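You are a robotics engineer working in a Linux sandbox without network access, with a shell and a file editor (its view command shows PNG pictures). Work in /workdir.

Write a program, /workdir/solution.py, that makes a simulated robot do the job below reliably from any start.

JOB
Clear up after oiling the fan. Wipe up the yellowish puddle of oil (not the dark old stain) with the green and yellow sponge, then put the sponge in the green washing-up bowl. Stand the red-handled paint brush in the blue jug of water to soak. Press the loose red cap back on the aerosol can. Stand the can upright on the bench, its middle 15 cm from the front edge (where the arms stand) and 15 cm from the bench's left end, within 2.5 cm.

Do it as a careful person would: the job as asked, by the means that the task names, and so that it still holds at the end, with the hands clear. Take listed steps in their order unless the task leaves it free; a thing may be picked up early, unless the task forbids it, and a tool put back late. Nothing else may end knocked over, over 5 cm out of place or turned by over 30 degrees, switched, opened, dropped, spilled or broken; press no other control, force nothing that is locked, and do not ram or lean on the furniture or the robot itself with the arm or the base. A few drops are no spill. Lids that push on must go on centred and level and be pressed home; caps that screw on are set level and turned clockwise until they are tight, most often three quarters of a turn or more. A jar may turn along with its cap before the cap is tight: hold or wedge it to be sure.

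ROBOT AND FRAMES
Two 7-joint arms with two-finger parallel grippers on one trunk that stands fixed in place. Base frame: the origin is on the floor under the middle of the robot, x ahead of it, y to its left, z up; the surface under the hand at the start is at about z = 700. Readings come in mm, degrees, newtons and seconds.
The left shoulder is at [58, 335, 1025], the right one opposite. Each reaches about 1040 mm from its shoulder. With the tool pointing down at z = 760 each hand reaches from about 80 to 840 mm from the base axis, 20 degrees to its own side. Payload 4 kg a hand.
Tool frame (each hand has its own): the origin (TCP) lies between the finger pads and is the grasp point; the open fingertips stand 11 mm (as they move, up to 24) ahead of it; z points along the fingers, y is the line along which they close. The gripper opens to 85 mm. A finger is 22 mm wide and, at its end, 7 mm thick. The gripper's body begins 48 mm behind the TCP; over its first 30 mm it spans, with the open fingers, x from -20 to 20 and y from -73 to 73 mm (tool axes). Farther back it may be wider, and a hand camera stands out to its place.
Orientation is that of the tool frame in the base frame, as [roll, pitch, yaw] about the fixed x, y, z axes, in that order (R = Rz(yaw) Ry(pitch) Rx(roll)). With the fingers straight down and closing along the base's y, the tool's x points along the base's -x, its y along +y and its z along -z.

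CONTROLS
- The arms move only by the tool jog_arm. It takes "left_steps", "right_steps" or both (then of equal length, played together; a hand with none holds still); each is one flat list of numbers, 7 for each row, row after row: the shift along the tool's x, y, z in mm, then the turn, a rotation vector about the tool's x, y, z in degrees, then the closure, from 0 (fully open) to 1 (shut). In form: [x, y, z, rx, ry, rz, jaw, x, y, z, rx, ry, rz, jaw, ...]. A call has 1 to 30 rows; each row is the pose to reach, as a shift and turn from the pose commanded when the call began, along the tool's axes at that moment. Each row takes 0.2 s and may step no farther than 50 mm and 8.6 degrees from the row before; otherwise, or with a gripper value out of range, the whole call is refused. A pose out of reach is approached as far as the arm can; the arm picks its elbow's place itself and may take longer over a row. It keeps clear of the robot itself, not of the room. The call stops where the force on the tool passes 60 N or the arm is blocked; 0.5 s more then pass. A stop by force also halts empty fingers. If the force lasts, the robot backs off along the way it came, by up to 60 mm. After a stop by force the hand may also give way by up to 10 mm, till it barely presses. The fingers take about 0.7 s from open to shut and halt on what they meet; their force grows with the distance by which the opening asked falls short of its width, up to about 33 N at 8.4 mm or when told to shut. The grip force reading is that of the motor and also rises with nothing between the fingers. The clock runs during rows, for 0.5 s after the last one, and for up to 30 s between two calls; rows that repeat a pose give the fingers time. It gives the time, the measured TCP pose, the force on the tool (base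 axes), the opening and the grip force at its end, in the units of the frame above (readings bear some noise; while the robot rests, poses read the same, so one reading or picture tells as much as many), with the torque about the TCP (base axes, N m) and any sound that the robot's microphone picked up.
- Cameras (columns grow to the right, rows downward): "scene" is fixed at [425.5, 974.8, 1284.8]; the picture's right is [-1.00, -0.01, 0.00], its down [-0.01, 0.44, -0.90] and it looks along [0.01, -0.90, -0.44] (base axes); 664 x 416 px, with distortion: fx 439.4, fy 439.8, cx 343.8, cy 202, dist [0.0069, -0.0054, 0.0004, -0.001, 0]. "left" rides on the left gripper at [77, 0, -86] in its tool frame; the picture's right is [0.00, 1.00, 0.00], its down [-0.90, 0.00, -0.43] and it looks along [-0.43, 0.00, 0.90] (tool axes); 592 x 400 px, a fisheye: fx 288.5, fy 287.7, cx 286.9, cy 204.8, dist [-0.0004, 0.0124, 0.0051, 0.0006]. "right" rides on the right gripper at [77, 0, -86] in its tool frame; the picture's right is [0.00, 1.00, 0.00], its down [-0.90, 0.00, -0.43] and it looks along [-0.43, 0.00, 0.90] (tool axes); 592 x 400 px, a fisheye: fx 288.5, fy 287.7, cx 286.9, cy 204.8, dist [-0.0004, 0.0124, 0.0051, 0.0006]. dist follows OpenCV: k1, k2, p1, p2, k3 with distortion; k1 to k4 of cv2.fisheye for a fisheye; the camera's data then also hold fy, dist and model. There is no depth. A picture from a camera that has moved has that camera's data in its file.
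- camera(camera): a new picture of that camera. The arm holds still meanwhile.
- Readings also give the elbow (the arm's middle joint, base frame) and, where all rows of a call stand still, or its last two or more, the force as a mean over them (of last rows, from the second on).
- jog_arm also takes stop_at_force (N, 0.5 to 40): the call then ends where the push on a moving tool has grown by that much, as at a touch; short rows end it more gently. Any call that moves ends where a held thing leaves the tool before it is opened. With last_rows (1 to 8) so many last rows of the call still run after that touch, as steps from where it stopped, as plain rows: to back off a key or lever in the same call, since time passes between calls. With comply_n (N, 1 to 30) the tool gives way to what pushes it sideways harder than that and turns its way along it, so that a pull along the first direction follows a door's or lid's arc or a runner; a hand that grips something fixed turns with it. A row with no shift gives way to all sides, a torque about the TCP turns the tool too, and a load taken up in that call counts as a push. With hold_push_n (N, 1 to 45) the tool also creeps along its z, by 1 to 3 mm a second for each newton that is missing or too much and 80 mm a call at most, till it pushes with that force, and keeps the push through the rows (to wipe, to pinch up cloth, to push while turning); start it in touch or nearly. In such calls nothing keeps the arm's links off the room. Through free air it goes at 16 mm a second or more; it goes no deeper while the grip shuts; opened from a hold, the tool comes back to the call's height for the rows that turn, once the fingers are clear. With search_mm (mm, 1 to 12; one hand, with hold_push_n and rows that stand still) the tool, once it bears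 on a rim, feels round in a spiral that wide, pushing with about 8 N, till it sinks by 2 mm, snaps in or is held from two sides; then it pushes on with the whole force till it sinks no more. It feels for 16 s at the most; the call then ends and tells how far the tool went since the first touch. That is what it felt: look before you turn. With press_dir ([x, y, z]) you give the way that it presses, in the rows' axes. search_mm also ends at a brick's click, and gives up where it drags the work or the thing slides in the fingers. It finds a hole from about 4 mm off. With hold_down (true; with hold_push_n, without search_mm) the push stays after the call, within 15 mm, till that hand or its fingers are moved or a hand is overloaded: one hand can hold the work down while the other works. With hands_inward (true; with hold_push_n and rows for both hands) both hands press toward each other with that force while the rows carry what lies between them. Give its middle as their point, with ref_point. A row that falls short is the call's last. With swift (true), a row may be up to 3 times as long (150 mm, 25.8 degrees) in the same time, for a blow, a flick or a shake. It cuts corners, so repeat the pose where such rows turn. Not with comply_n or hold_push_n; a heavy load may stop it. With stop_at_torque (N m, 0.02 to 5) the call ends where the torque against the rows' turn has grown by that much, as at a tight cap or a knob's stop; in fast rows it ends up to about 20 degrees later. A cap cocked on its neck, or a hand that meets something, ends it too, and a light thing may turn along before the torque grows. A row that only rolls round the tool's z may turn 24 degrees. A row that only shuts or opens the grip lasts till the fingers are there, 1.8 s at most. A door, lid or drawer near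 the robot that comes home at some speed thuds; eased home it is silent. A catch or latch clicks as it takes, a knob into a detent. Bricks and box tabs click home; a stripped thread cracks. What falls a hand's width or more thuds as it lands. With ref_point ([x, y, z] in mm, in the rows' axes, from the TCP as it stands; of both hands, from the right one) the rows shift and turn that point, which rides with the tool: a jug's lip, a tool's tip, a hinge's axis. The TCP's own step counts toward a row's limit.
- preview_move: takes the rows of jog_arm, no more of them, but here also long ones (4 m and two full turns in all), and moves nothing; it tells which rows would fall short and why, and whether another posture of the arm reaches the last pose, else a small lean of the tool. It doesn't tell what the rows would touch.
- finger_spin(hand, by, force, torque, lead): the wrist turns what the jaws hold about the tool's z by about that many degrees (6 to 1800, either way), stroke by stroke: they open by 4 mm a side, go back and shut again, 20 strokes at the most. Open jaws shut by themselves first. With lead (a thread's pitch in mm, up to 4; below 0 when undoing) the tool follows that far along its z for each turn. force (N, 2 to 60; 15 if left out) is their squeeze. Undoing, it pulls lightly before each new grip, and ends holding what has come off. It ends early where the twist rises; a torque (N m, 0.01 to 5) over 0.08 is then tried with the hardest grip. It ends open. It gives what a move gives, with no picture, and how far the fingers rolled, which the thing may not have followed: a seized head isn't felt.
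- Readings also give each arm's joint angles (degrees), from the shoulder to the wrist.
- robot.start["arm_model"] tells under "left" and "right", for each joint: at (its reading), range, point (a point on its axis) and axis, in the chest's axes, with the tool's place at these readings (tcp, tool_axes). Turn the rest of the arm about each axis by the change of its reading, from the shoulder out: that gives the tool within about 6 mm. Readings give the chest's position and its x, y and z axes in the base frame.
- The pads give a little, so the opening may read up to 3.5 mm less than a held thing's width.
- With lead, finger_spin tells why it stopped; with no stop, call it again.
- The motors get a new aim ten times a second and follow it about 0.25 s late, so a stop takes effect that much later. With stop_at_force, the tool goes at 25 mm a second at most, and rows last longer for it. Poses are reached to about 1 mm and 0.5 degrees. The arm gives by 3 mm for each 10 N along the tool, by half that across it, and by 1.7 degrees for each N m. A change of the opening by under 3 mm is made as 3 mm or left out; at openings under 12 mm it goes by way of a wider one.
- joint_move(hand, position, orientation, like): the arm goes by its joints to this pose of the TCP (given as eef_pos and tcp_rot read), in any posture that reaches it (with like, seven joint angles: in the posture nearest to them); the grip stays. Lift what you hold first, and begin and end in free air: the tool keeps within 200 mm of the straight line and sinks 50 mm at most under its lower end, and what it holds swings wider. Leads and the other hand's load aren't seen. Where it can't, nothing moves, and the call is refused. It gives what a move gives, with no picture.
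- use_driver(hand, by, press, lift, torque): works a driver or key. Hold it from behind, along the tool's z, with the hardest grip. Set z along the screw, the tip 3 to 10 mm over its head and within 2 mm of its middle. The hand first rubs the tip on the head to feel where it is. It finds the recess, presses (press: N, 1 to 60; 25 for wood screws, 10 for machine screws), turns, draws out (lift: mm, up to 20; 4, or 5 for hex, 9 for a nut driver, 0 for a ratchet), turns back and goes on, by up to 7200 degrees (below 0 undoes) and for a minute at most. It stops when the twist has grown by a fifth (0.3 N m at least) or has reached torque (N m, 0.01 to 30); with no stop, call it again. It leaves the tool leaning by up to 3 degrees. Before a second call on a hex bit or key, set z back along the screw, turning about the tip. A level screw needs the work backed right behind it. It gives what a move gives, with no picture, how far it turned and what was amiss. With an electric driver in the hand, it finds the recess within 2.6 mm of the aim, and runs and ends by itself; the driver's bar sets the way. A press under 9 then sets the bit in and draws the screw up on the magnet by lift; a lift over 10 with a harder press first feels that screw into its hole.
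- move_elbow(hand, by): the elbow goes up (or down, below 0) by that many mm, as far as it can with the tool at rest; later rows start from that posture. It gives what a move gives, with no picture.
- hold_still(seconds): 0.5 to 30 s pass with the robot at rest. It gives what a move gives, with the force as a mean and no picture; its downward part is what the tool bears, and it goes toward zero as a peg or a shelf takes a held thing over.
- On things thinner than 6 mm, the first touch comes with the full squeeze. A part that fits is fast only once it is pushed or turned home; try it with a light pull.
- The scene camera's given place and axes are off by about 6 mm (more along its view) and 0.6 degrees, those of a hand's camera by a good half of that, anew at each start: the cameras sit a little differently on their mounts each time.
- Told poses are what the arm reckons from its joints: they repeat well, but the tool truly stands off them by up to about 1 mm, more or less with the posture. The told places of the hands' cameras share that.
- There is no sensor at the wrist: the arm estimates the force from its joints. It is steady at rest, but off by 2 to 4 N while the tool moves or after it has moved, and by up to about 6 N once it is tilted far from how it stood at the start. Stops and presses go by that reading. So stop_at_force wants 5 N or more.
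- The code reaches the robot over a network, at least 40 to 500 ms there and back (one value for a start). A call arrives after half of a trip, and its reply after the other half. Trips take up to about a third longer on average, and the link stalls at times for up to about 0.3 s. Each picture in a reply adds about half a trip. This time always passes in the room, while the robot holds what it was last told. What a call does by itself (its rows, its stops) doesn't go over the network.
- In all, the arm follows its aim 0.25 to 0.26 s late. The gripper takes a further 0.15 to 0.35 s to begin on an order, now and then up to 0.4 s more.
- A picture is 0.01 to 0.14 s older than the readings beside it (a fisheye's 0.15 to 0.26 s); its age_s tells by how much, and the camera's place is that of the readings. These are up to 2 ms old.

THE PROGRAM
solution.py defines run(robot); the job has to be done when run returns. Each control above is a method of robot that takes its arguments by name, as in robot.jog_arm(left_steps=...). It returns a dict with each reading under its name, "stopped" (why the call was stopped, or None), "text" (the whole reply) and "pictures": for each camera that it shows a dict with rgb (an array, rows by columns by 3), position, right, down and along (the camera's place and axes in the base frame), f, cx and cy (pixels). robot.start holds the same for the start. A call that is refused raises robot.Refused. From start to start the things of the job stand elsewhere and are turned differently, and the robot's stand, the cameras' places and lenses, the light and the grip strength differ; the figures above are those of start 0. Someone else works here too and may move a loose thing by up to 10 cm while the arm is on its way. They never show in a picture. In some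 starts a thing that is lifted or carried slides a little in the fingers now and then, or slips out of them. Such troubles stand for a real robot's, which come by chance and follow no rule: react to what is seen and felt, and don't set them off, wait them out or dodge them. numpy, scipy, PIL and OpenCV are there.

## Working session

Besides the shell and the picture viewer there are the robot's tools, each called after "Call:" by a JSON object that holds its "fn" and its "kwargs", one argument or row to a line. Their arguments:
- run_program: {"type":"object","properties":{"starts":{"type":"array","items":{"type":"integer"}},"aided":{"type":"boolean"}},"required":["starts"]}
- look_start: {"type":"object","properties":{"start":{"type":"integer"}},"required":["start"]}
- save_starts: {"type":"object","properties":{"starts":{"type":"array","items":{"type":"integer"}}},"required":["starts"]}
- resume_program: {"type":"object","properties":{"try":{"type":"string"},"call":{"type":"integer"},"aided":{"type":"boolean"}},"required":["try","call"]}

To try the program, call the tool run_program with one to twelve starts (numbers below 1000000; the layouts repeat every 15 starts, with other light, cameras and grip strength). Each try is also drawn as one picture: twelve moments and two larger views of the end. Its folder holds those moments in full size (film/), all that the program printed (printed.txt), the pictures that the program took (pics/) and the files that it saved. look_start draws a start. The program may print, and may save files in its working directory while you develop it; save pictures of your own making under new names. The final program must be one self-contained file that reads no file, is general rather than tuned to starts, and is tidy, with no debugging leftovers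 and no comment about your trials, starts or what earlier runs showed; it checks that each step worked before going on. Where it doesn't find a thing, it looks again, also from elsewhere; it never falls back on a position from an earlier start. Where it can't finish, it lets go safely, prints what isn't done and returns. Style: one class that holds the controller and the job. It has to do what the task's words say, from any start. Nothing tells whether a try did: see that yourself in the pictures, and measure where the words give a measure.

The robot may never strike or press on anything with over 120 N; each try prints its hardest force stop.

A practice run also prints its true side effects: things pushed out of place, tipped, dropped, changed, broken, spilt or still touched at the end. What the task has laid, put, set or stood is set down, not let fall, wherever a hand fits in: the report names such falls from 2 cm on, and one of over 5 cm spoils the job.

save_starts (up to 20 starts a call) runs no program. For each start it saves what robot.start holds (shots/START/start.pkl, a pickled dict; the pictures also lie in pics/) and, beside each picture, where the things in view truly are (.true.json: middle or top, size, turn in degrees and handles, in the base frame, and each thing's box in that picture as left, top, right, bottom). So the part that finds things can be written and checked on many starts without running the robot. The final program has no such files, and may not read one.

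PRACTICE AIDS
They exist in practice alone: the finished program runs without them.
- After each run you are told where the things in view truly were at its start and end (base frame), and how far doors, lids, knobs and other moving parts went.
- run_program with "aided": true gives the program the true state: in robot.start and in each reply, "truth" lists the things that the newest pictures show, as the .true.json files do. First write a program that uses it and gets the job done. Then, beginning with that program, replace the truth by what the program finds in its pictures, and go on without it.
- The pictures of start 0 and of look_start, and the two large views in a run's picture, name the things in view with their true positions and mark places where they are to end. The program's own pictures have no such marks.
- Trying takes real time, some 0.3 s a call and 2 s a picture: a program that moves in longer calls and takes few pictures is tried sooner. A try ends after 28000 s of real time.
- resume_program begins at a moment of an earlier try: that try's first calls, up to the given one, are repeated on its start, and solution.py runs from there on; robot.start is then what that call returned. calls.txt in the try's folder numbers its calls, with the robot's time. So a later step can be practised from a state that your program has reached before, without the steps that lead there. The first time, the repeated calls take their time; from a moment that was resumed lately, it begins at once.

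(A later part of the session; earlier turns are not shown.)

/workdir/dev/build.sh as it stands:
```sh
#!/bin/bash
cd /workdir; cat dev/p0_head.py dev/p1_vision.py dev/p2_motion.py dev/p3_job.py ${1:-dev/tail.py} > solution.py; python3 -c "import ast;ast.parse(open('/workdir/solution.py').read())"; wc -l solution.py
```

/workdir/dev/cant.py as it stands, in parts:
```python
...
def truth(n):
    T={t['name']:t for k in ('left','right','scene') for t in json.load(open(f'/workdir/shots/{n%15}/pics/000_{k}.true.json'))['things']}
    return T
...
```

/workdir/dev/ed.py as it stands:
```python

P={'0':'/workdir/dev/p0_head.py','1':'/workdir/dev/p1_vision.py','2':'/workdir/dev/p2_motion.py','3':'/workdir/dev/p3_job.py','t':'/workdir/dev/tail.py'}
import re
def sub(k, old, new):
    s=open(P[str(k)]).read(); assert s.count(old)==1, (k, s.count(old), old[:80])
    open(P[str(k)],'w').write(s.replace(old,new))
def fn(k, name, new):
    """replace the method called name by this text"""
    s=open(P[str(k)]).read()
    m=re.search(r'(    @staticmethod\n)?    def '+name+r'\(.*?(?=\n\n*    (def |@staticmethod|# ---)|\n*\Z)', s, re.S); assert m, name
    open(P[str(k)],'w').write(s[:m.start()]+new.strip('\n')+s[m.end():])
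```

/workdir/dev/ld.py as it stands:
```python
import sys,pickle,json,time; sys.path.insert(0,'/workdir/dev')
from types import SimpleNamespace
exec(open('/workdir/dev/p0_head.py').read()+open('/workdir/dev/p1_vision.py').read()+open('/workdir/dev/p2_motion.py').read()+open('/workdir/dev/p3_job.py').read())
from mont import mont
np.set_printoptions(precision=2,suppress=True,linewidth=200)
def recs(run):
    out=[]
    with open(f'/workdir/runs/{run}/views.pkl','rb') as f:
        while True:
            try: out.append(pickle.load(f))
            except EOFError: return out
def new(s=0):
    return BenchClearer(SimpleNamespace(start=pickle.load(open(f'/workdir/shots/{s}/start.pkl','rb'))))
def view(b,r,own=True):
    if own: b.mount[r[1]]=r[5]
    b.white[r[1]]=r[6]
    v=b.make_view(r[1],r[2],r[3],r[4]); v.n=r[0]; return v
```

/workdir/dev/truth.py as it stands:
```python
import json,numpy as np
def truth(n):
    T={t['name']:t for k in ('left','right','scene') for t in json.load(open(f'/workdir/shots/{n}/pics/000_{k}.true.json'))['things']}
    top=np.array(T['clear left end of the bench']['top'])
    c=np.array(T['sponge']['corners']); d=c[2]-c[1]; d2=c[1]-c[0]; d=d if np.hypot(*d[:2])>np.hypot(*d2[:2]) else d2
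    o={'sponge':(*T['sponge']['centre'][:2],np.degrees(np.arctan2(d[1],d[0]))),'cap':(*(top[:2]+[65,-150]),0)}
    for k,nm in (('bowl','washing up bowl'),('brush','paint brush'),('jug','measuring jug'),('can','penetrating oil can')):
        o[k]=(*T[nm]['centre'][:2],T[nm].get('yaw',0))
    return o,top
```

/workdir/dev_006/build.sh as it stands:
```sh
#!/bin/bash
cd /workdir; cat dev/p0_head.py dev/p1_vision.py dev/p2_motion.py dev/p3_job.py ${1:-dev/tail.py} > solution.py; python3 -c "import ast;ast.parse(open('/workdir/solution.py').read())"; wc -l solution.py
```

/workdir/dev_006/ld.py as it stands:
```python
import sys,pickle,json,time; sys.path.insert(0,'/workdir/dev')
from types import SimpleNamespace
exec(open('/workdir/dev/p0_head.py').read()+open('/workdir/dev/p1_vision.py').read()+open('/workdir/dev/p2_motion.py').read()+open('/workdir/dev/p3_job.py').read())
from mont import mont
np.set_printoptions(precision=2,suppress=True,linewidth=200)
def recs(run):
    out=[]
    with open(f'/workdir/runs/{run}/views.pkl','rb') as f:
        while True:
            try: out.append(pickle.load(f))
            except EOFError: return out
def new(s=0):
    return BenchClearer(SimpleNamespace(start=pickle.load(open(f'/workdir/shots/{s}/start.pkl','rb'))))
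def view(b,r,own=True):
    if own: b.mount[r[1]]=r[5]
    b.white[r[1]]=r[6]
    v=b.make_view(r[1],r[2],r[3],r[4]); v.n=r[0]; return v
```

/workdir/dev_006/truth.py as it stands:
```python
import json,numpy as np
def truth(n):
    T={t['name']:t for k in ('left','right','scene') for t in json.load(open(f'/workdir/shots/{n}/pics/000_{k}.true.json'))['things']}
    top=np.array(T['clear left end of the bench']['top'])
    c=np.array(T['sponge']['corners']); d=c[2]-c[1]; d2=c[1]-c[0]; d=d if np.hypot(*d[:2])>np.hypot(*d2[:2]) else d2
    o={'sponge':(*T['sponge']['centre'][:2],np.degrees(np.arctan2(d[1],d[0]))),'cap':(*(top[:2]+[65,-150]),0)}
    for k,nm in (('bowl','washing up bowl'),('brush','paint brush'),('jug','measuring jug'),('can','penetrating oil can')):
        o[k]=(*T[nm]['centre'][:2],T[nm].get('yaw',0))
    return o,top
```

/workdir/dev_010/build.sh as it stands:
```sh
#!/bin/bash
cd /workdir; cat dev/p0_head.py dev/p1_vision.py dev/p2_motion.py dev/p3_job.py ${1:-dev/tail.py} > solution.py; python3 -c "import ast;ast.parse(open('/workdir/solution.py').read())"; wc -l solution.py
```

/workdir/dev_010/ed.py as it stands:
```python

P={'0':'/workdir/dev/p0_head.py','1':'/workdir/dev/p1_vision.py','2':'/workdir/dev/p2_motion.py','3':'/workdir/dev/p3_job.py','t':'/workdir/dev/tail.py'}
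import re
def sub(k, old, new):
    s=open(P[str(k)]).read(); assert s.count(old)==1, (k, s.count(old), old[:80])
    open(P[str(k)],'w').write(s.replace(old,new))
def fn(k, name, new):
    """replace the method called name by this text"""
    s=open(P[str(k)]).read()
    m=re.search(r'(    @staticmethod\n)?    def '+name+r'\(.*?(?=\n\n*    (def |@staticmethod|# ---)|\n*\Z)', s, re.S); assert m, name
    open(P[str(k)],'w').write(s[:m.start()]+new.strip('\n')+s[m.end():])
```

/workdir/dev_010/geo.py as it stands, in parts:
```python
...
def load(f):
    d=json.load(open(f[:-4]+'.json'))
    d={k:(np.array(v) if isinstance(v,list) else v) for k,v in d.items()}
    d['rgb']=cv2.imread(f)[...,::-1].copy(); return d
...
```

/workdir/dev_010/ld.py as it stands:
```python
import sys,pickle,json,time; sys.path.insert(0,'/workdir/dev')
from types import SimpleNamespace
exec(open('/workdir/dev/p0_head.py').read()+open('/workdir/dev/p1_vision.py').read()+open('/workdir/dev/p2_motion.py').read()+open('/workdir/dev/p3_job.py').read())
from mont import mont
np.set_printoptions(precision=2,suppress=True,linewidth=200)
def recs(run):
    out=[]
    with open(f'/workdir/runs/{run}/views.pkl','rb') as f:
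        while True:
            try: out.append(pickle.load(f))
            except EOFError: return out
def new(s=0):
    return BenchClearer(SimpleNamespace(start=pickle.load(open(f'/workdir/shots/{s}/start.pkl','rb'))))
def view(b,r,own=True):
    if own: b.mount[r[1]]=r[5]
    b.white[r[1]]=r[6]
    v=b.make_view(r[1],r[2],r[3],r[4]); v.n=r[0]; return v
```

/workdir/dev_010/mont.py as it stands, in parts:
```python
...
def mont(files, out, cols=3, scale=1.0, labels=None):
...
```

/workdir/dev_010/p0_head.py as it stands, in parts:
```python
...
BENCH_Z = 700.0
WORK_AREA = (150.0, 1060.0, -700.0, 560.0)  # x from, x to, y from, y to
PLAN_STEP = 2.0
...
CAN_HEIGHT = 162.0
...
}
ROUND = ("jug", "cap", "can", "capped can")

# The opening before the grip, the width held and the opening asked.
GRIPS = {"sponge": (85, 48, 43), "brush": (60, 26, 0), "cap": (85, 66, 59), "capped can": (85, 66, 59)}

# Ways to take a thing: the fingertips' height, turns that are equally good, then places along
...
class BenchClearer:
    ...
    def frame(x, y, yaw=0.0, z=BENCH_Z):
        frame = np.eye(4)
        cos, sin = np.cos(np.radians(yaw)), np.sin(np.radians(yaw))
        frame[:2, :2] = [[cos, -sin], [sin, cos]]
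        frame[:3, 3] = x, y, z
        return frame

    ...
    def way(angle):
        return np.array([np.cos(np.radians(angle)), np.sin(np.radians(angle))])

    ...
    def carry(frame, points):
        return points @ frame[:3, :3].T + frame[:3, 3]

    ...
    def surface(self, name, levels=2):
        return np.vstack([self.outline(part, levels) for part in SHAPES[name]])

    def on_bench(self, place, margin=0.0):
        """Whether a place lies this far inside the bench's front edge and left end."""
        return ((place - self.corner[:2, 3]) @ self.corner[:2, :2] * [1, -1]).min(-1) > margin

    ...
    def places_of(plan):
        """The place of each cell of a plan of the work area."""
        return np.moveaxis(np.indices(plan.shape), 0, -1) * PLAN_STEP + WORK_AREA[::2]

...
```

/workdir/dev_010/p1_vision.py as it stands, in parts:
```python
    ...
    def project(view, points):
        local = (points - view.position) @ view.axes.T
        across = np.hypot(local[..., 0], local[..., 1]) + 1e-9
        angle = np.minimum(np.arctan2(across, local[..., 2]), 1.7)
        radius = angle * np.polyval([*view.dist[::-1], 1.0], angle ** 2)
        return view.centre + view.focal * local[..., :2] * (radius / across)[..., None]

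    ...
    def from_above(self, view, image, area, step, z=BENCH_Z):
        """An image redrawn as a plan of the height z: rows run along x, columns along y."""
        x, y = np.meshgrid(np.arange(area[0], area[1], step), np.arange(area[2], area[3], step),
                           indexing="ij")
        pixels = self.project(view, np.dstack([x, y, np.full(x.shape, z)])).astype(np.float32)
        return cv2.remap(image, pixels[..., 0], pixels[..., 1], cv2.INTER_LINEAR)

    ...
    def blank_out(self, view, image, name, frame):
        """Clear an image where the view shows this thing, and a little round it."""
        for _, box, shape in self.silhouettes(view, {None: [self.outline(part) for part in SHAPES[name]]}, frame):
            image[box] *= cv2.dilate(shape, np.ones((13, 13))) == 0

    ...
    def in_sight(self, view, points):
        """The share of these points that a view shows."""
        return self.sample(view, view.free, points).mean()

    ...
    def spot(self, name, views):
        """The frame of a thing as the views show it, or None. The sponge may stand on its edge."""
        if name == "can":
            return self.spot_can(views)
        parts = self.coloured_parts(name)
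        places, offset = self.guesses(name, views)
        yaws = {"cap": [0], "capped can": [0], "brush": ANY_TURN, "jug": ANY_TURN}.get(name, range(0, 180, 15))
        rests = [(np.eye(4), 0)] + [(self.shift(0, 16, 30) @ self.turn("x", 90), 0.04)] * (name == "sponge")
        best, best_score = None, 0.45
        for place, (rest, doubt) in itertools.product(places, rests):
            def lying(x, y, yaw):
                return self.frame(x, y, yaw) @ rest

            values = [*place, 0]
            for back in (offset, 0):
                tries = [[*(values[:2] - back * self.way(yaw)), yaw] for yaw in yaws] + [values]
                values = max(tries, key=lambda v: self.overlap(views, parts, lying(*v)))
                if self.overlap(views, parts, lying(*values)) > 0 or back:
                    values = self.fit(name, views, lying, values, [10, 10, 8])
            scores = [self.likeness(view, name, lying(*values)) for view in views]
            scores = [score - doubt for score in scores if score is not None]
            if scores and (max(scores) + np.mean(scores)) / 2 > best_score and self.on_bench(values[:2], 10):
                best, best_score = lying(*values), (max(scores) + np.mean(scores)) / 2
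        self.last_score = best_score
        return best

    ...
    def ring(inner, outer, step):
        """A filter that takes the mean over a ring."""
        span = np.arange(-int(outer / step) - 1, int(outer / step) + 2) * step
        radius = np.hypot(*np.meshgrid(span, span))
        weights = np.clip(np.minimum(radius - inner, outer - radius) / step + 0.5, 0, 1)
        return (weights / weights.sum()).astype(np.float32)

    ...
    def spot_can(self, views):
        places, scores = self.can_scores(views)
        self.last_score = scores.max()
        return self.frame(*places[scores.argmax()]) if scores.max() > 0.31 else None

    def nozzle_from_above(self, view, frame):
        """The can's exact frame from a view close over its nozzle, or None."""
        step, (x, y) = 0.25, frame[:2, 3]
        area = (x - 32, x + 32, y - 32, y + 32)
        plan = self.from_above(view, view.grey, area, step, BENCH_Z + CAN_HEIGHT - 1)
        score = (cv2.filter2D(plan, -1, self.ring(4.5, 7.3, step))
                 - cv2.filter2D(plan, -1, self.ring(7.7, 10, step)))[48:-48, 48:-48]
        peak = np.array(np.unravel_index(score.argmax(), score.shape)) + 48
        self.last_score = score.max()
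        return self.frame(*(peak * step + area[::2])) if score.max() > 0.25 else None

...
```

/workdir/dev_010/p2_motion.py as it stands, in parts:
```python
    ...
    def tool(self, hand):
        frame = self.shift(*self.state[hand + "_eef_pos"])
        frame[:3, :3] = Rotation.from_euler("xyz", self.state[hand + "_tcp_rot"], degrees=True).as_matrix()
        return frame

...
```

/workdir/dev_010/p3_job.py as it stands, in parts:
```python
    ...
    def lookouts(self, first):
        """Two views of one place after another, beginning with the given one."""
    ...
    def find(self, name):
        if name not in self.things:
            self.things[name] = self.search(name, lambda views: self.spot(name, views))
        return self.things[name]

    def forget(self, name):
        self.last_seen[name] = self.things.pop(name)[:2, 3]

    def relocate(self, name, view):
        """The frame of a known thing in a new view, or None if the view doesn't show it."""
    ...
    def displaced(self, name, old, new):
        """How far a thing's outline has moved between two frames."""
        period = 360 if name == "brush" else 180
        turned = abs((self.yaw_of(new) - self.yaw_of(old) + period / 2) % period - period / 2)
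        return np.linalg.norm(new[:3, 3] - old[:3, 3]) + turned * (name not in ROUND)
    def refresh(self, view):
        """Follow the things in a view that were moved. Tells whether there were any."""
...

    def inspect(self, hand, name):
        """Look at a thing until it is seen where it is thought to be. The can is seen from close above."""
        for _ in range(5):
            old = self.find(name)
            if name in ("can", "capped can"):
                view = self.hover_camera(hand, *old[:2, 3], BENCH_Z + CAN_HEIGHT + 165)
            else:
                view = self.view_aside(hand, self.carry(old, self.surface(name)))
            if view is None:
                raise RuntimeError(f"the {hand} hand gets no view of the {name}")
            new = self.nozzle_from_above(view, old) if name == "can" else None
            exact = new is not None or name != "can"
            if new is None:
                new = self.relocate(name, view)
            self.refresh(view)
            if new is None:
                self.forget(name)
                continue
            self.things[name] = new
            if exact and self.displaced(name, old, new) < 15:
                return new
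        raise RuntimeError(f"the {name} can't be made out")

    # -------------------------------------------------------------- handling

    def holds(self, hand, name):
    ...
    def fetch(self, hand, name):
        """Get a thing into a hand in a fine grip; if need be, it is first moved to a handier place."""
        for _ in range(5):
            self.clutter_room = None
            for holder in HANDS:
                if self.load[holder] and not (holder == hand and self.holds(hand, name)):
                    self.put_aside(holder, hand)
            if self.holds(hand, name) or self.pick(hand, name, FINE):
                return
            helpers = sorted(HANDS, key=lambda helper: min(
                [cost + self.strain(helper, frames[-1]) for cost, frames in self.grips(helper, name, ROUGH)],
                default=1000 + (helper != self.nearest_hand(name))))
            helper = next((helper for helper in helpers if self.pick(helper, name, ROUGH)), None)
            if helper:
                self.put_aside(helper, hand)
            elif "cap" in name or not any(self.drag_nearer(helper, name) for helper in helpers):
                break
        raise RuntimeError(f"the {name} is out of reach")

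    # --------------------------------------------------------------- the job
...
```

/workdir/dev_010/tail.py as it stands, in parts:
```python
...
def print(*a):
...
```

```bash
cd /workdir/dev && python3 - <<'E'
from ed import *
fn(1,'can_scores','''
    def can_scores(self, views):
        """A plan of how much each place looks like the bare can: a white nozzle on grey, over a red foot."""
        step, top, total, count, foot = PLAN_STEP, BENCH_Z + CAN_HEIGHT - 4, 0, 0, 0
        for view in views:
            red = view.maps["red"] * view.free
            for name in {"cap", "brush"} & set(self.things):
                self.blank_out(view, red, name, self.things[name])
            plan = self.from_above(view, view.grey, WORK_AREA, step, top)
            seen = self.from_above(view, view.free, WORK_AREA, step, top) > 0.99
            tinted = self.from_above(view, sum(view.maps[colour] for colour in ("red", "teal", "blue", "sponge")),
                                     WORK_AREA, step, top)
            around = cv2.filter2D(plan, -1, self.ring(10, 20, step))
            nozzle = ((cv2.filter2D(plan, -1, self.ring(-step, 6, step)) - around) / (around + 0.4)).clip(-0.1, 0.4)
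            nozzle -= 0.8 * cv2.filter2D(tinted, -1, self.ring(-step, 16, step))
            total, count = total + seen * cv2.dilate(nozzle, np.ones((3, 3))), count + seen
            red = self.from_above(view, red, WORK_AREA, step, BENCH_Z + 6)
            foot = np.maximum(foot, cv2.filter2D(red, -1, self.ring(27, 35, step)))
        scores = cv2.GaussianBlur(total / (count + 0.5) + 0.5 * np.minimum(foot, 0.25), (0, 0), 1)
        places = self.places_of(scores)
        scores *= self.on_bench(places, 15)
        for name in {"cap", "jug", "brush", "bowl"} & set(self.things):
            scores[np.linalg.norm(places - self.things[name][:2, 3], axis=2) < 50] = 0
        return places.reshape(-1, 2), scores.ravel()
''')
E
cd /workdir; python3 dev/cant.py
cat > dev/cant2.py <<'E'
import sys,glob,re,os; sys.path.insert(0,'/workdir/dev')
from ld import *
from truth import truth
out=[];full=[];noz=[]
for d in sorted(glob.glob('/workdir/runs/009_*')+glob.glob('/workdir/runs/010_*')):
    run=os.path.basename(d); n=int(run.split('start')[1]); o,top=truth(n%15); c=np.array(o['can'][:2])
    b=new(n%15); b.corner=b.frame(*(top[:2]+[-255,270])); R=recs(run)
    mount={r[1]:r[5] for r in R}; b.mount.update(mount)
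    b.things={k:b.frame(*v) for k,v in o.items() if k!='can'}
    V=[view(b,r,False) for r in R[:8]]
    P,S=b.can_scores(V); a=np.linalg.norm(P-c,axis=1); full.append((S[a<12].max(),S[a>25].max()))
    # lookout-like pairs: later high views
    V=[]
    for r in R[8:]:
        if 'can' not in r[7] or r[3][2,3]<900: continue
        v=view(b,r); v.things=r[7]
        if r[8]: b.blank_out(v,v.free,r[8][0],v.tool@r[8][1])
        if b.in_sight(v,b.carry(b.frame(*c),b.surface('can')))>0.6 and all(np.linalg.norm(v.position-w.position)>90 for w in V): V.append(v)
        if np.linalg.norm(v.position[:2]-c)<12 and r[8] and r[8][0]=='cap':
            t=b.nozzle_from_above(v,b.frame(*c)); q=b.last_score; f=[]
            for dist in (30,45,60,80,100):
                for ang in range(0,360,45):
                    b.nozzle_from_above(v,b.frame(*(c+dist*1.1*b.way(ang)))); f.append(b.last_score)
            noz.append((q,max(f)))
    for v,w in zip(V,V[1:]):
        b.things={k:f for k,f in v.things.items() if k!='can'}
        P,S=b.can_scores([v,w]); a=np.linalg.norm(P-c,axis=1); far=a>25
        out.append((run,v.n,w.n,round(float(S[a<12].max()),2),round(float(S[far].max()),2),P[far][S[far].argmax()].round().tolist()))
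f=np.array(full); print('survey true',np.sort(f[:,0])[:5],'false',np.sort(f[:,1])[-5:])
print('nozzle',np.array(noz).T)
o=np.array([x[3:5] for x in out]); print(len(o)); print('true',np.percentile(o[:,0],[0,2,5,10,25,50,100])); print('false',np.percentile(o[:,1],[0,50,75,90,95,98,100]))
for x in sorted(out,key=lambda x:x[3]-x[4])[:8]: print(x)
E
python3 dev/cant2.py
```

```text
97
true [0.15 0.19 0.21 0.22 0.25 0.27 0.39]
false [0.16 0.27 0.27 0.32 0.35 0.36 0.37]
('010_start58', 123, 0.15, 0.27, [-83.0, -47.0], 2, 1027)
('010_start62', 47, 0.17, 0.27, [74.0, 44.0], 104, 1003)
('010_start62', 44, 0.19, 0.27, [76.0, 44.0], 101, 999)
('009_start50', 106, 0.2, 0.27, [-48.0, 2.0], 77, 1079)
('010_start71', 165, 0.2, 0.27, [-25.0, -46.0], 5, 1029)
('009_start48', 97, 0.21, 0.35, [20.0, -26.0], 412, 1079)
('010_start61', 133, 0.21, 0.17, [-37.0, 80.0], 45, 1083)
('010_start62', 41, 0.21, 0.27, [50.0, 32.0], 114, 1049)
('010_start64', 44, 0.21, 0.28, [-31.0, 1.0], 93, 996)
('009_start48', 150, 0.22, 0.27, [-126.0, 56.0], 6, 1026)
('010_start60', 130, 0.22, 0.26, [-137.0, 5.0], 73, 1079)
('010_start60', 131, 0.22, 0.26, [-137.0, 5.0], 73, 1079)
('010_start61', 129, 0.22, 0.16, [-39.0, 134.0], 125, 1083)
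('010_start61', 130, 0.22, 0.16, [-39.0, 134.0], 125, 1083)

('009_start46', 81, 0.27, 0.37, [27.0, 22.0], 323, 1073)
('010_start61', 80, 0.27, 0.36, [27.0, 24.0], 320, 1079)
('010_start69', 84, 0.39, 0.36, [41.0, 9.0], 360, 1085)
('009_start48', 97, 0.21, 0.35, [20.0, -26.0], 412, 1079)
('009_start57', 122, 0.37, 0.35, [21.0, -29.0], 329, 1106)
('010_start69', 138, 0.39, 0.35, [51.0, 1.0], 297, 994)
('009_start57', 94, 0.39, 0.34, [37.0, 35.0], 479, 1083)
('009_start49', 126, 0.38, 0.33, [31.0, -15.0], 249, 1075)
('009_start47', 114, 0.33, 0.32, [22.0, -26.0], 255, 1084)
('009_start47', 115, 0.36, 0.32, [22.0, -26.0], 255, 1084)
('009_start50', 99, 0.39, 0.32, [-22.0, -26.0], 276, 1113)
('010_start62', 106, 0.38, 0.31, [20.0, -26.0], 255, 1083)
('010_start62', 107, 0.38, 0.31, [20.0, -26.0], 255, 1083)
('009_start54', 54, 0.38, 0.3, [25.0, 29.0], 224, 1014)
survey true [0.37 0.39 0.39 0.4  0.4 ] false [0.29 0.3  0.3  0.3  0.31]
nozzle [[0.54 0.49 0.41 0.45 0.56 0.42 0.56 0.49 0.54 0.54 0.45 0.61 0.53 0.55 0.48 0.45 0.53 0.42 0.49 0.59 0.61 0.54]
 [0.3  0.23 0.23 0.24 0.24 0.34 0.28 0.22 0.39 0.22 0.29 0.26 0.23 0.37 0.29 0.21 0.27 0.23 0.34 0.31 0.32 0.19]]
55
true [0.12 0.13 0.26 0.28 0.32 0.36 0.44]
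false [0.26 0.3  0.34 0.35 0.37 0.39 0.39]
('009_start46', 135, 149, 0.12, 0.29, [492.0, -178.0])
('010_start61', 139, 153, 0.12, 0.28, [492.0, -178.0])
('010_start61', 129, 133, 0.26, 0.39, [346.0, -546.0])
('010_start58', 78, 112, 0.26, 0.35, [404.0, -192.0])
('010_start61', 133, 139, 0.31, 0.38, [344.0, -552.0])
('009_start48', 97, 136, 0.28, 0.35, [450.0, -64.0])
('010_start60', 130, 140, 0.28, 0.34, [330.0, -282.0])
('009_start46', 126, 130, 0.33, 0.37, [344.0, -550.0])
```

```bash
cd /workdir; cat > dev/canv.py <<'E'
import sys,glob,re,os; sys.path.insert(0,'/workdir/dev')
from ld import *
from truth import truth
ims=[];lab=[]
L=[('010_start58',123),('010_start62',44),('009_start50',106),('010_start71',165),('009_start48',97),('010_start61',133),('010_start64',44),('009_start46',81),('010_start69',84),('009_start57',122),('009_start57',94),('009_start46',135),('010_start60',130),('009_start53',66),('009_start55',74),('010_start63',72),('009_start54',54),('009_start49',126)]
for run,k in L:
    n=int(run.split('start')[1]); o,top=truth(n%15); c=np.array(o['can'][:2]); b=new(n%15)
    r={r[0]:r for r in recs(run)}[k]; v=view(b,r)
    p=b.project(v,b.carry(b.frame(*c),b.surface('can'))); m=(p.min(0)+p.max(0))/2; h=max(np.ptp(p,axis=0))/2+10
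    M=np.array([[110/h,0,110-m[0]*110/h],[0,110/h,110-m[1]*110/h]])
    ims.append(cv2.warpAffine(np.ascontiguousarray(r[2]['rgb'][...,::-1]),M,(220,220),flags=cv2.INTER_CUBIC)); lab.append(f'{n}:{k}')
mont(ims,'/tmp/m.png',6,1,lab)
E
python3 dev/canv.py
```

```text
(no output)
```

View /tmp/m.png

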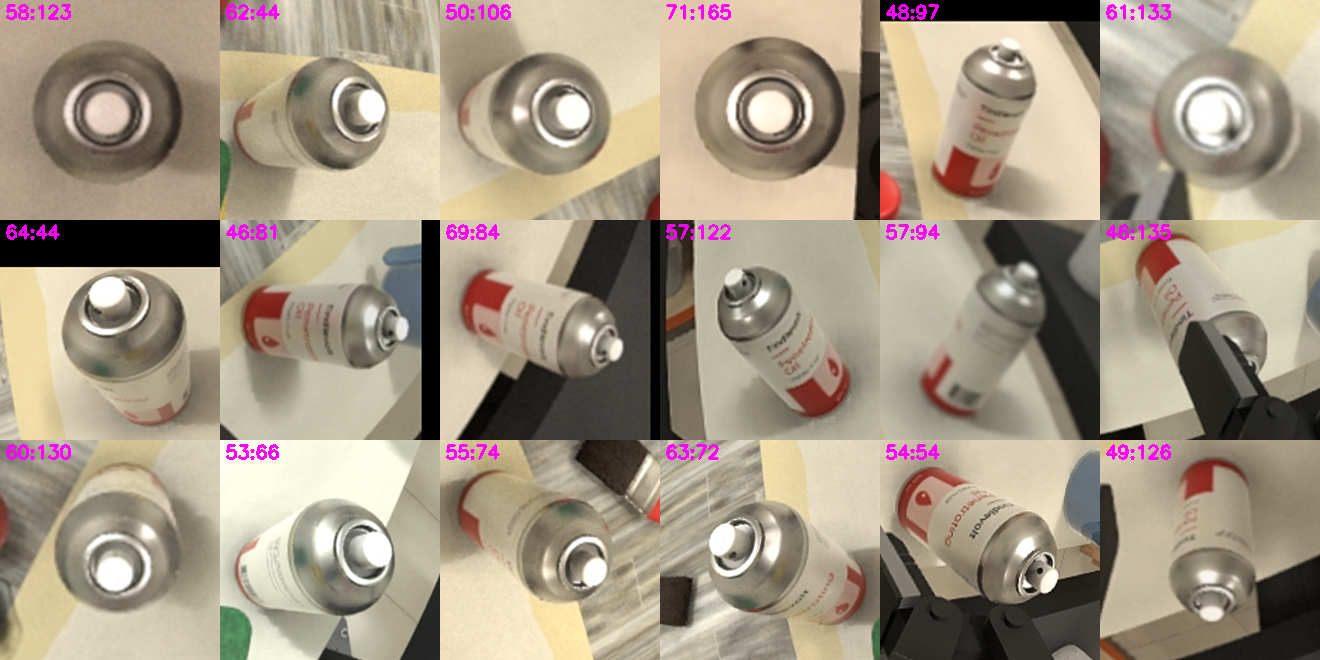

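```bash
cd /workdir; cat > dev/cant3.py <<'E'
import sys,glob,re,os; sys.path.insert(0,'/workdir/dev')
from ld import *
from truth import truth
def circ(b,view,radius,height,eps,step=2.0,w=2.0):
    plan=np.log(b.from_above(view,view.grey,WORK_AREA,step,BENCH_Z+height)+0.15)
    seen=b.from_above(view,view.free,WORK_AREA,step,BENCH_Z+height)>0.99
    g=np.gradient(plan); s=g[0]+1j*g[1]; f=(seen*s**2/(abs(s)**2+eps**2)).astype(np.complex64)
    k=b.ring(radius-w,radius+w,step); i,j=np.indices(k.shape)-len(k)//2; a=2*np.arctan2(j,i)
    return cv2.filter2D(f.real,-1,np.float32(k*np.cos(a)))+cv2.filter2D(f.imag,-1,np.float32(k*np.sin(a)))
D=[]
for d in sorted(glob.glob('/workdir/runs/009_*')+glob.glob('/workdir/runs/010_*')):
    run=os.path.basename(d); n=int(run.split('start')[1]); o,top=truth(n%15); c=np.array(o['can'][:2])
    b=new(n%15); b.corner=b.frame(*(top[:2]+[-255,270])); R=recs(run); b.mount.update({r[1]:r[5] for r in R})
    for i,r in enumerate(R):
        if i>=8 and 'can' not in r[7]: continue
        v=view(b,r,False)
        if r[8]: b.blank_out(v,v.free,r[8][0],v.tool@r[8][1])
        S=b.carry(b.frame(*c),b.surface('can'))
        if b.in_sight(v,S[S[:,2]>800])<0.9: continue
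        step=2.0;topz=BENCH_Z+158
        plan=b.from_above(v,v.grey,WORK_AREA,step,topz); around=cv2.filter2D(plan,-1,b.ring(10,20,step))
        noz=cv2.dilate(((cv2.filter2D(plan,-1,b.ring(-step,6,step))-around)/(around+0.4)).clip(-0.1,0.4),np.ones((3,3)))
        red=b.from_above(v,v.maps['red']*v.free,WORK_AREA,step,BENCH_Z+6); foot=np.minimum(cv2.filter2D(red,-1,b.ring(27,35,step)),0.25)
        F=[noz,foot]+[cv2.dilate(circ(b,v,ra,h,e),np.ones((2,2))) for ra,h,e in ((32.5,123,0.03),(14,149,0.05),(7.5,160,0.08),(33,0,0.03))]
        P=b.places_of(noz); a=np.linalg.norm(P-c,axis=2); ok=b.on_bench(P,15)&(b.from_above(v,v.free,WORK_AREA,step,topz)>0.99)
        for k in ('cap','jug','brush','bowl'): ok&=np.linalg.norm(P-o[k][:2],axis=2)>50
        F=np.stack(F,-1).astype(np.float16); neg=F[(a>25)&ok]; neg=neg[(neg[:,0]>0.1)|(neg[:,2]>0.2)]
        D.append((run,r[0],np.linalg.norm(v.position-[*c,850]),F[a<9],neg))
pickle.dump(D,open('/tmp/canD.pkl','wb')); print(len(D))
E
python3 dev/cant3.py; cat > /tmp/e.py <<'E'
import pickle,numpy as np
np.set_printoptions(precision=2,suppress=True,linewidth=200)
D=pickle.load(open('/tmp/canD.pkl','rb'))
def ev(w):
    w=np.array(w,np.float32); t=np.array([(d[3]@w).max() for d in D]); f=np.array([(d[4]@w).max() for d in D])
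    print(w,'true',np.percentile(t,[0,2,10,50]),'false',np.percentile(f,[50,90,98,100]),'wrong',(f>t).sum(),'margin',np.percentile(t-f,[2,10,50]))
for i in range(6): ev(np.eye(6)[i])
for w in ([1,.5,0,0,0,0],[1,.5,1,0,0,0],[1,.5,1,1,0,0],[1,.5,1,1,1,0],[1,.5,1,.5,.5,.5],[1,1,1,.5,.5,0],[1,1,1,.5,0,0],[.5,.5,1,.5,.5,0],[0,1,1,.5,.5,0],[0,0,1,.5,.5,.3],[1,1,1,0,0,0]): ev(w)
E
python3 /tmp/e.py
```

```text
164
[1. 0. 0. 0. 0. 0.] true [0.22 0.28 0.35 0.4 ] false [0.4 0.4 0.4 0.4] wrong 39 margin [-0.12 -0.05  0.  ]
[0. 1. 0. 0. 0. 0.] true [0.   0.   0.   0.13] false [0.25 0.25 0.25 0.25] wrong 112 margin [-0.25 -0.24 -0.05]
[0. 0. 1. 0. 0. 0.] true [0.38 0.41 0.5  0.69] false [0.38 0.49 0.52 0.53] wrong 4 margin [0.   0.1  0.27]
[0. 0. 0. 1. 0. 0.] true [0.12 0.23 0.36 0.55] false [0.47 0.65 0.71 0.72] wrong 57 margin [-0.25 -0.1   0.05]
[0. 0. 0. 0. 1. 0.] true [0.07 0.43 0.52 0.71] false [0.45 0.63 0.71 0.75] wrong 18 margin [-0.18 -0.02  0.24]
[0. 0. 0. 0. 0. 1.] true [0.   0.04 0.24 0.36] false [0.38 0.58 0.63 0.67] wrong 91 margin [-0.39 -0.28 -0.03]
[1.  0.5 0.  0.  0.  0. ] true [0.27 0.32 0.4  0.45] false [0.42 0.52 0.52 0.52] wrong 58 margin [-0.12 -0.07  0.  ]
[1.  0.5 1.  0.  0.  0. ] true [0.64 0.88 0.96 1.13] false [0.61 0.78 0.82 0.85] wrong 0 margin [0.17 0.3  0.49]
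[1.  0.5 1.  1.  0.  0. ] true [0.76 1.07 1.4  1.68] false [0.91 1.32 1.4  1.47] wrong 1 margin [0.19 0.36 0.63]
[1.  0.5 1.  1.  1.  0. ] true [1.04 1.52 1.96 2.36] false [1.26 1.51 1.59 1.68] wrong 1 margin [0.27 0.54 1.1 ]
[1.  0.5 1.  0.5 0.5 0.5] true [0.86 1.21 1.64 1.88] false [0.88 1.11 1.16 1.29] wrong 0 margin [0.36 0.69 0.98]
[1.  1.  1.  0.5 0.5 0. ] true [0.86 1.19 1.56 1.79] false [0.89 1.13 1.24 1.37] wrong 0 margin [0.37 0.56 0.85]
[1.  1.  1.  0.5 0.  0. ] true [0.69 1.1  1.24 1.44] false [0.76 1.05 1.16 1.27] wrong 0 margin [0.23 0.4  0.63]
[0.5 0.5 1.  0.5 0.5 0. ] true [0.72 0.99 1.3  1.54] false [0.71 0.9  0.98 1.05] wrong 0 margin [0.31 0.5  0.8 ]
[0.  1.  1.  0.5 0.5 0. ] true [0.58 0.81 1.18 1.39] false [0.6  0.79 0.9  0.97] wrong 0 margin [0.24 0.52 0.76]
[0.  0.  1.  0.5 0.5 0.3] true [0.58 0.8  1.12 1.38] false [0.56 0.69 0.75 0.83] wrong 0 margin [0.25 0.53 0.8 ]
[1. 1. 1. 0. 0. 0.] true [0.64 0.9  1.02 1.17] false [0.64 0.81 0.91 0.97] wrong 0 margin [0.21 0.34 0.51]
```

```bash
cd /workdir; cat >> /tmp/e.py <<'E'
print()
for w in ([0,0,1,.5,.5,.5],[0,0,1,.4,.6,.4],[0,0,1,.3,.5,.3],[0,0,1,.5,.7,.3],[0,0,1,.33,.67,.5],[0,.5,1,.5,.5,.5],[0,0,1,.5,1,.5],[0,0,1,0,.5,.3],[0,0,1,.5,.5,0]): ev(w)
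w=np.array([0,0,1,.4,.6,.4],np.float32)
for d in sorted(D,key=lambda d:(d[3]@w).max())[:8]: print(d[0],d[1],round(d[2]),(d[3]@w).max(),(d[4]@w).max(),d[3][(d[3]@w).argmax()])
E
python3 /tmp/e.py | tail -18
```

```text
[0.  0.  1.  0.5 0.5 0.5] true [0.58 0.81 1.19 1.44] false [0.57 0.69 0.76 0.82] wrong 0 margin [0.25 0.57 0.86]
[0.  0.  1.  0.4 0.6 0.4] true [0.58 0.83 1.17 1.42] false [0.56 0.66 0.73 0.78] wrong 0 margin [0.3  0.58 0.85]
[0.  0.  1.  0.3 0.5 0.3] true [0.53 0.74 1.04 1.27] false [0.5  0.6  0.65 0.7 ] wrong 0 margin [0.3  0.5  0.75]
[0.  0.  1.  0.5 0.7 0.3] true [0.56 0.9  1.26 1.52] false [0.62 0.74 0.81 0.86] wrong 1 margin [0.29 0.58 0.88]
[0.   0.   1.   0.33 0.67 0.5 ] true [0.59 0.84 1.22 1.45] false [0.57 0.67 0.72 0.78] wrong 0 margin [0.32 0.61 0.88]
[0.  0.5 1.  0.5 0.5 0.5] true [0.58 0.81 1.28 1.48] false [0.59 0.73 0.8  0.89] wrong 0 margin [0.31 0.65 0.9 ]
[0.  0.  1.  0.5 1.  0.5] true [0.6  1.05 1.49 1.8 ] false [0.74 0.89 0.93 1.03] wrong 1 margin [0.34 0.65 1.07]
[0.  0.  1.  0.  0.5 0.3] true [0.45 0.7  0.9  1.1 ] false [0.45 0.52 0.54 0.59] wrong 0 margin [0.25 0.44 0.65]
[0.  0.  1.  0.5 0.5 0. ] true [0.47 0.77 1.   1.29] false [0.56 0.69 0.75 0.85] wrong 1 margin [0.22 0.43 0.71]
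009_start51 23 285 0.58217776 0.48258975 [ 0.4   0.18  0.4   0.26 -0.1   0.36]
010_start67 124 534 0.6197998 0.497876 [ 0.27 -0.    0.34  0.07  0.42  0.  ]
010_start67 127 531 0.7307556 0.46876222 [ 0.29  0.    0.46  0.03  0.44 -0.01]
009_start49 112 444 0.7832031 0.5935547 [ 0.37 -0.    0.36  0.31  0.5   0.  ]
009_start49 119 443 0.9524414 0.5587402 [0.28 0.25 0.54 0.25 0.42 0.14]
010_start64 101 456 0.95478517 0.5472412 [ 0.4  -0.    0.46  0.33  0.61  0.  ]
010_start67 135 550 0.9684266 0.51284176 [0.34 0.25 0.56 0.03 0.45 0.31]
009_start57 94 533 1.0264404 0.59454346 [0.4  0.25 0.47 0.1  0.59 0.41]
```

```bash
cd /workdir/dev && python3 - <<'E'
from ed import *
fn(1,'can_scores','''
    def can_scores(self, views):
        """Places, and how well the views show the rims of the bare can at each of them."""
        total, count = 0, 0
        for view, (radius, height, weight, faint) in itertools.product(views, CAN_RIMS):
            plan, free = (self.from_above(view, image, WORK_AREA, PLAN_STEP, BENCH_Z + height)
                          for image in (view.grey, view.free))
            along, across = np.gradient(np.log(plan + 0.15))
            strength = (free > 0.99) / (along ** 2 + across ** 2 + faint ** 2)
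            ring = self.ring(radius - 2, radius + 2, PLAN_STEP)
            angle = 2 * np.arctan2(*(np.indices(ring.shape)[::-1] - len(ring) // 2))
            rim = (cv2.filter2D(strength * (along ** 2 - across ** 2), -1, ring * np.cos(angle))
                   + cv2.filter2D(strength * 2 * along * across, -1, ring * np.sin(angle)))
            total, count = total + weight * rim, count + weight * free
        scores = total / np.maximum(count, 1) ** 0.7
        places = self.places_of(scores)
        scores *= self.on_bench(places, 15)
        for name in {"cap", "jug", "bowl"} & set(self.things):
            scores[np.linalg.norm(places - self.things[name][:2, 3], axis=2) < 50] = 0
        return places.reshape(-1, 2), scores.ravel()
''')
sub(0,'''ROUND = ("jug", "cap", "can", "capped can")
''','''ROUND = ("jug", "cap", "can", "capped can")

# The rims of the can's foot, dome, cup and nozzle: radius, height, weight, faintest edge that counts.
CAN_RIMS = [(33, 0, 0.2, 0.03), (32.5, 123, 0.4, 0.03), (14, 149, 0.14, 0.05), (7.5, 160, 0.26, 0.08)]
''')
sub(1,"scores.max() > 0.31 else None","scores.max() > 0.32 else None")
sub(3,'''        if name == "can":
            places, scores = self.can_scores([view])
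            away = np.linalg.norm(places - old[:2, 3], axis=1)
            scores = scores * (away < 140) + 0.1 * (away < 10)
            self.last_score = scores.max()
            return self.frame(*places[scores.argmax()]) if scores.max() > 0.33 else None
''','''        if name == "can":
            return self.spot_can([view])
''')
sub(3,'''            new = self.nozzle_from_above(view, old) if name == "can" else None
            exact = new is not None or name != "can"
            if new is None:
                new = self.relocate(name, view)
            self.refresh(view)
            if new is None:
                self.forget(name)
                continue
            self.things[name] = new
            if exact and self.displaced(name, old, new) < 15:
                return new
''','''            self.refresh(view)
            new = self.relocate(name, view)
            if name == "can" and new is not None and self.displaced(name, old, new) < 15:
                new = self.nozzle_from_above(view, new)
            if new is None:
                self.forget(name)
                continue
            self.things[name] = new
            if self.displaced(name, old, new) < 15:
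                return new
''')
sub(1,'''        area = (x - 32, x + 32, y - 32, y + 32)''','''        area = (x - 20, x + 20, y - 20, y + 20)''')
sub(3,'''    def inspect(self, hand, name):''','''    def review(self, name):
        """Look again at a thing and at what stands round it."""
        views = next(self.lookouts(self.find(name)[:2, 3]), [])
        for other in set(self.things) - self.settled:
            new = self.spot(other, views) if views else None
            if new is not None:
                self.things[other] = new

    def inspect(self, hand, name):''')
sub(3,'''                break
        raise RuntimeError(f"the {name} is out of reach")''','''                break
        self.review(name)
        raise RuntimeError(f"the {name} is out of reach")''')
E
cd /workdir; python3 dev/cant.py | head -12; python3 dev/cant2.py
```

```text
97
true [0.38 0.39 0.42 0.45 0.47 0.55 0.69]
false [0.09 0.18 0.21 0.23 0.24 0.24 0.24]
('009_start48', 97, 0.38, 0.17, [26.0, 42.0], 412, 1079)
('010_start67', 135, 0.38, 0.17, [-129.0, -8.0], 491, 1098)
('009_start54', 54, 0.39, 0.21, [41.0, -75.0], 224, 1014)
('009_start57', 94, 0.41, 0.18, [-43.0, -83.0], 479, 1083)
('009_start53', 51, 0.42, 0.18, [29.0, -88.0], 212, 1011)
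('010_start67', 59, 0.42, 0.2, [-133.0, -14.0], 142, 1011)
('010_start60', 69, 0.43, 0.2, [3.0, 65.0], 119, 998)
('009_start48', 70, 0.44, 0.21, [16.0, 60.0], 119, 990)
('009_start47', 45, 0.45, 0.21, [22.0, 68.0], 111, 990)
survey true [0.55 0.65 0.7  0.71 0.73] false [0.25 0.26 0.27 0.28 0.29]
nozzle [[0.54 0.49 0.41 0.45 0.56 0.42 0.56 0.49 0.54 0.54 0.45 0.61 0.53 0.55 0.48 0.45 0.53 0.42 0.49 0.59 0.61 0.54]
 [0.26 0.23 0.21 0.23 0.24 0.34 0.25 0.22 0.24 0.22 0.16 0.23 0.22 0.24 0.2  0.21 0.27 0.19 0.34 0.31 0.27 0.18]]
55
true [0.32 0.33 0.39 0.45 0.49 0.55 0.77]
false [0.15 0.19 0.21 0.23 0.24 0.25 0.26]
('010_start61', 139, 153, 0.32, 0.22, [560.0, 2.0])
('009_start54', 54, 101, 0.39, 0.25, [408.0, 314.0])
('009_start46', 135, 149, 0.33, 0.18, [360.0, -282.0])
('010_start58', 41, 78, 0.38, 0.17, [560.0, -362.0])
('010_start58', 78, 112, 0.4, 0.17, [560.0, -362.0])
('010_start67', 59, 119, 0.5, 0.26, [282.0, 148.0])
('009_start47', 57, 114, 0.46, 0.21, [552.0, 92.0])
('010_start61', 64, 80, 0.49, 0.24, [558.0, 0.0])
```

```bash
cd /workdir; dev/build.sh; for s in 009_start49 010_start68 010_start74; do echo == $s; awk '/> soak_brush/{p=1} /> cap_can/{p=0} p' runs/$s/trace.txt | sed -E 's/q\[[-0-9 ]*\]//; s/s\/[0-9]+ /s /; s/([0-9])\.[0-9]( |\]|,)/\1\2/g' | grep -B3 -A8 "Setback" | cut -c1-190; grep "spot(brush" runs/$s/trace.txt; done
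```

```text
1462 solution.py
== 009_start49
#82 160s r [584 -187 739 184 0 -0] F[-1 -1 1] o0 g35   {'stopped': 'stopped in row 1 (right hand): the held thing left the tool; the commanded pose is now the measured one'}
#83 161s r [584 -187 739 184 0 -0] F[-1 -1 1] o0 g34   
#83 161s r [584 -187 739 184 0 -0] F[-1 -1 1] o0 g34   
Setback: the brush slipped out of the right hand
> withdraw()
#84 164s r [584 -187 739 184 0 -0] F[-1 -1 1] o85 g0   
#85 167s r [584 -187 950 184 0 -0] F[-0 -0 0] o85 g0   
> soak_brush()
> pick(right,brush,FINE)
#86 look right 
#88 170s r [586 -461 994 149 0 -0] F[-0 0 2] o60 g0   
#89 look right 
  = spot(brush,[v,v,v]) (658,-180,700 5d) q0.89
  = spot(brush,[v89,v93]) (658,-180,700 6d) q0.80
== 010_start68
#111 look right SLID [4, 0, -0][-0, -4, 0]
#114 237s r [570 -234 930 -91 0 15] F[0 -0 -1] o0 g21   
#114 237s r [570 -234 930 -91 0 15] F[0 -0 -1] o0 g21   
Setback: the brush slipped out of the right hand
> withdraw()
#115 240s r [570 -234 930 -91 0 15] F[0 -0 -1] o85 g0   
#117 241s r [570 -234 950 -91 0 15] F[-0 1 -1] o85 g0   
> soak_brush()
> pick(right,brush,FINE)
#118 look right 
#120 244s r [401 -105 976 -90 0 -15] F[0 0 -1] o60 g0   
#121 look right 
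  = spot(brush,[v,v,v]) (573,-137,700 89d) q0.86
  = spot(brush,[v121,v125]) (555,-158,700 105d) q0.88
== 010_start74
#113 look right SLID [2, -0, -0][0, -4, -0]
#116 258s r [629 -207 909 167 14 -3] F[-0 -1 -1] o0 g24   
#116 258s r [629 -207 909 167 14 -3] F[-0 -1 -1] o0 g24   
Setback: the brush slipped out of the right hand
> withdraw()
#117 261s r [629 -207 909 167 14 -3] F[-0 -1 -1] o84 g0   
#119 263s r [629 -207 950 167 14 -3] F[-1 -1 -2] o84 g0   
> soak_brush()
> pick(right,brush,FINE)
#120 look right 
#122 268s r [633 -506 993 149 0 0] F[0 0 -0] o60 g0   
#123 look right 
  = spot(brush,[v,v,v]) (726,-229,700 -12d) q0.90
  = spot(brush,[v123,v127]) (669,-206,700 -14d) q0.90
```

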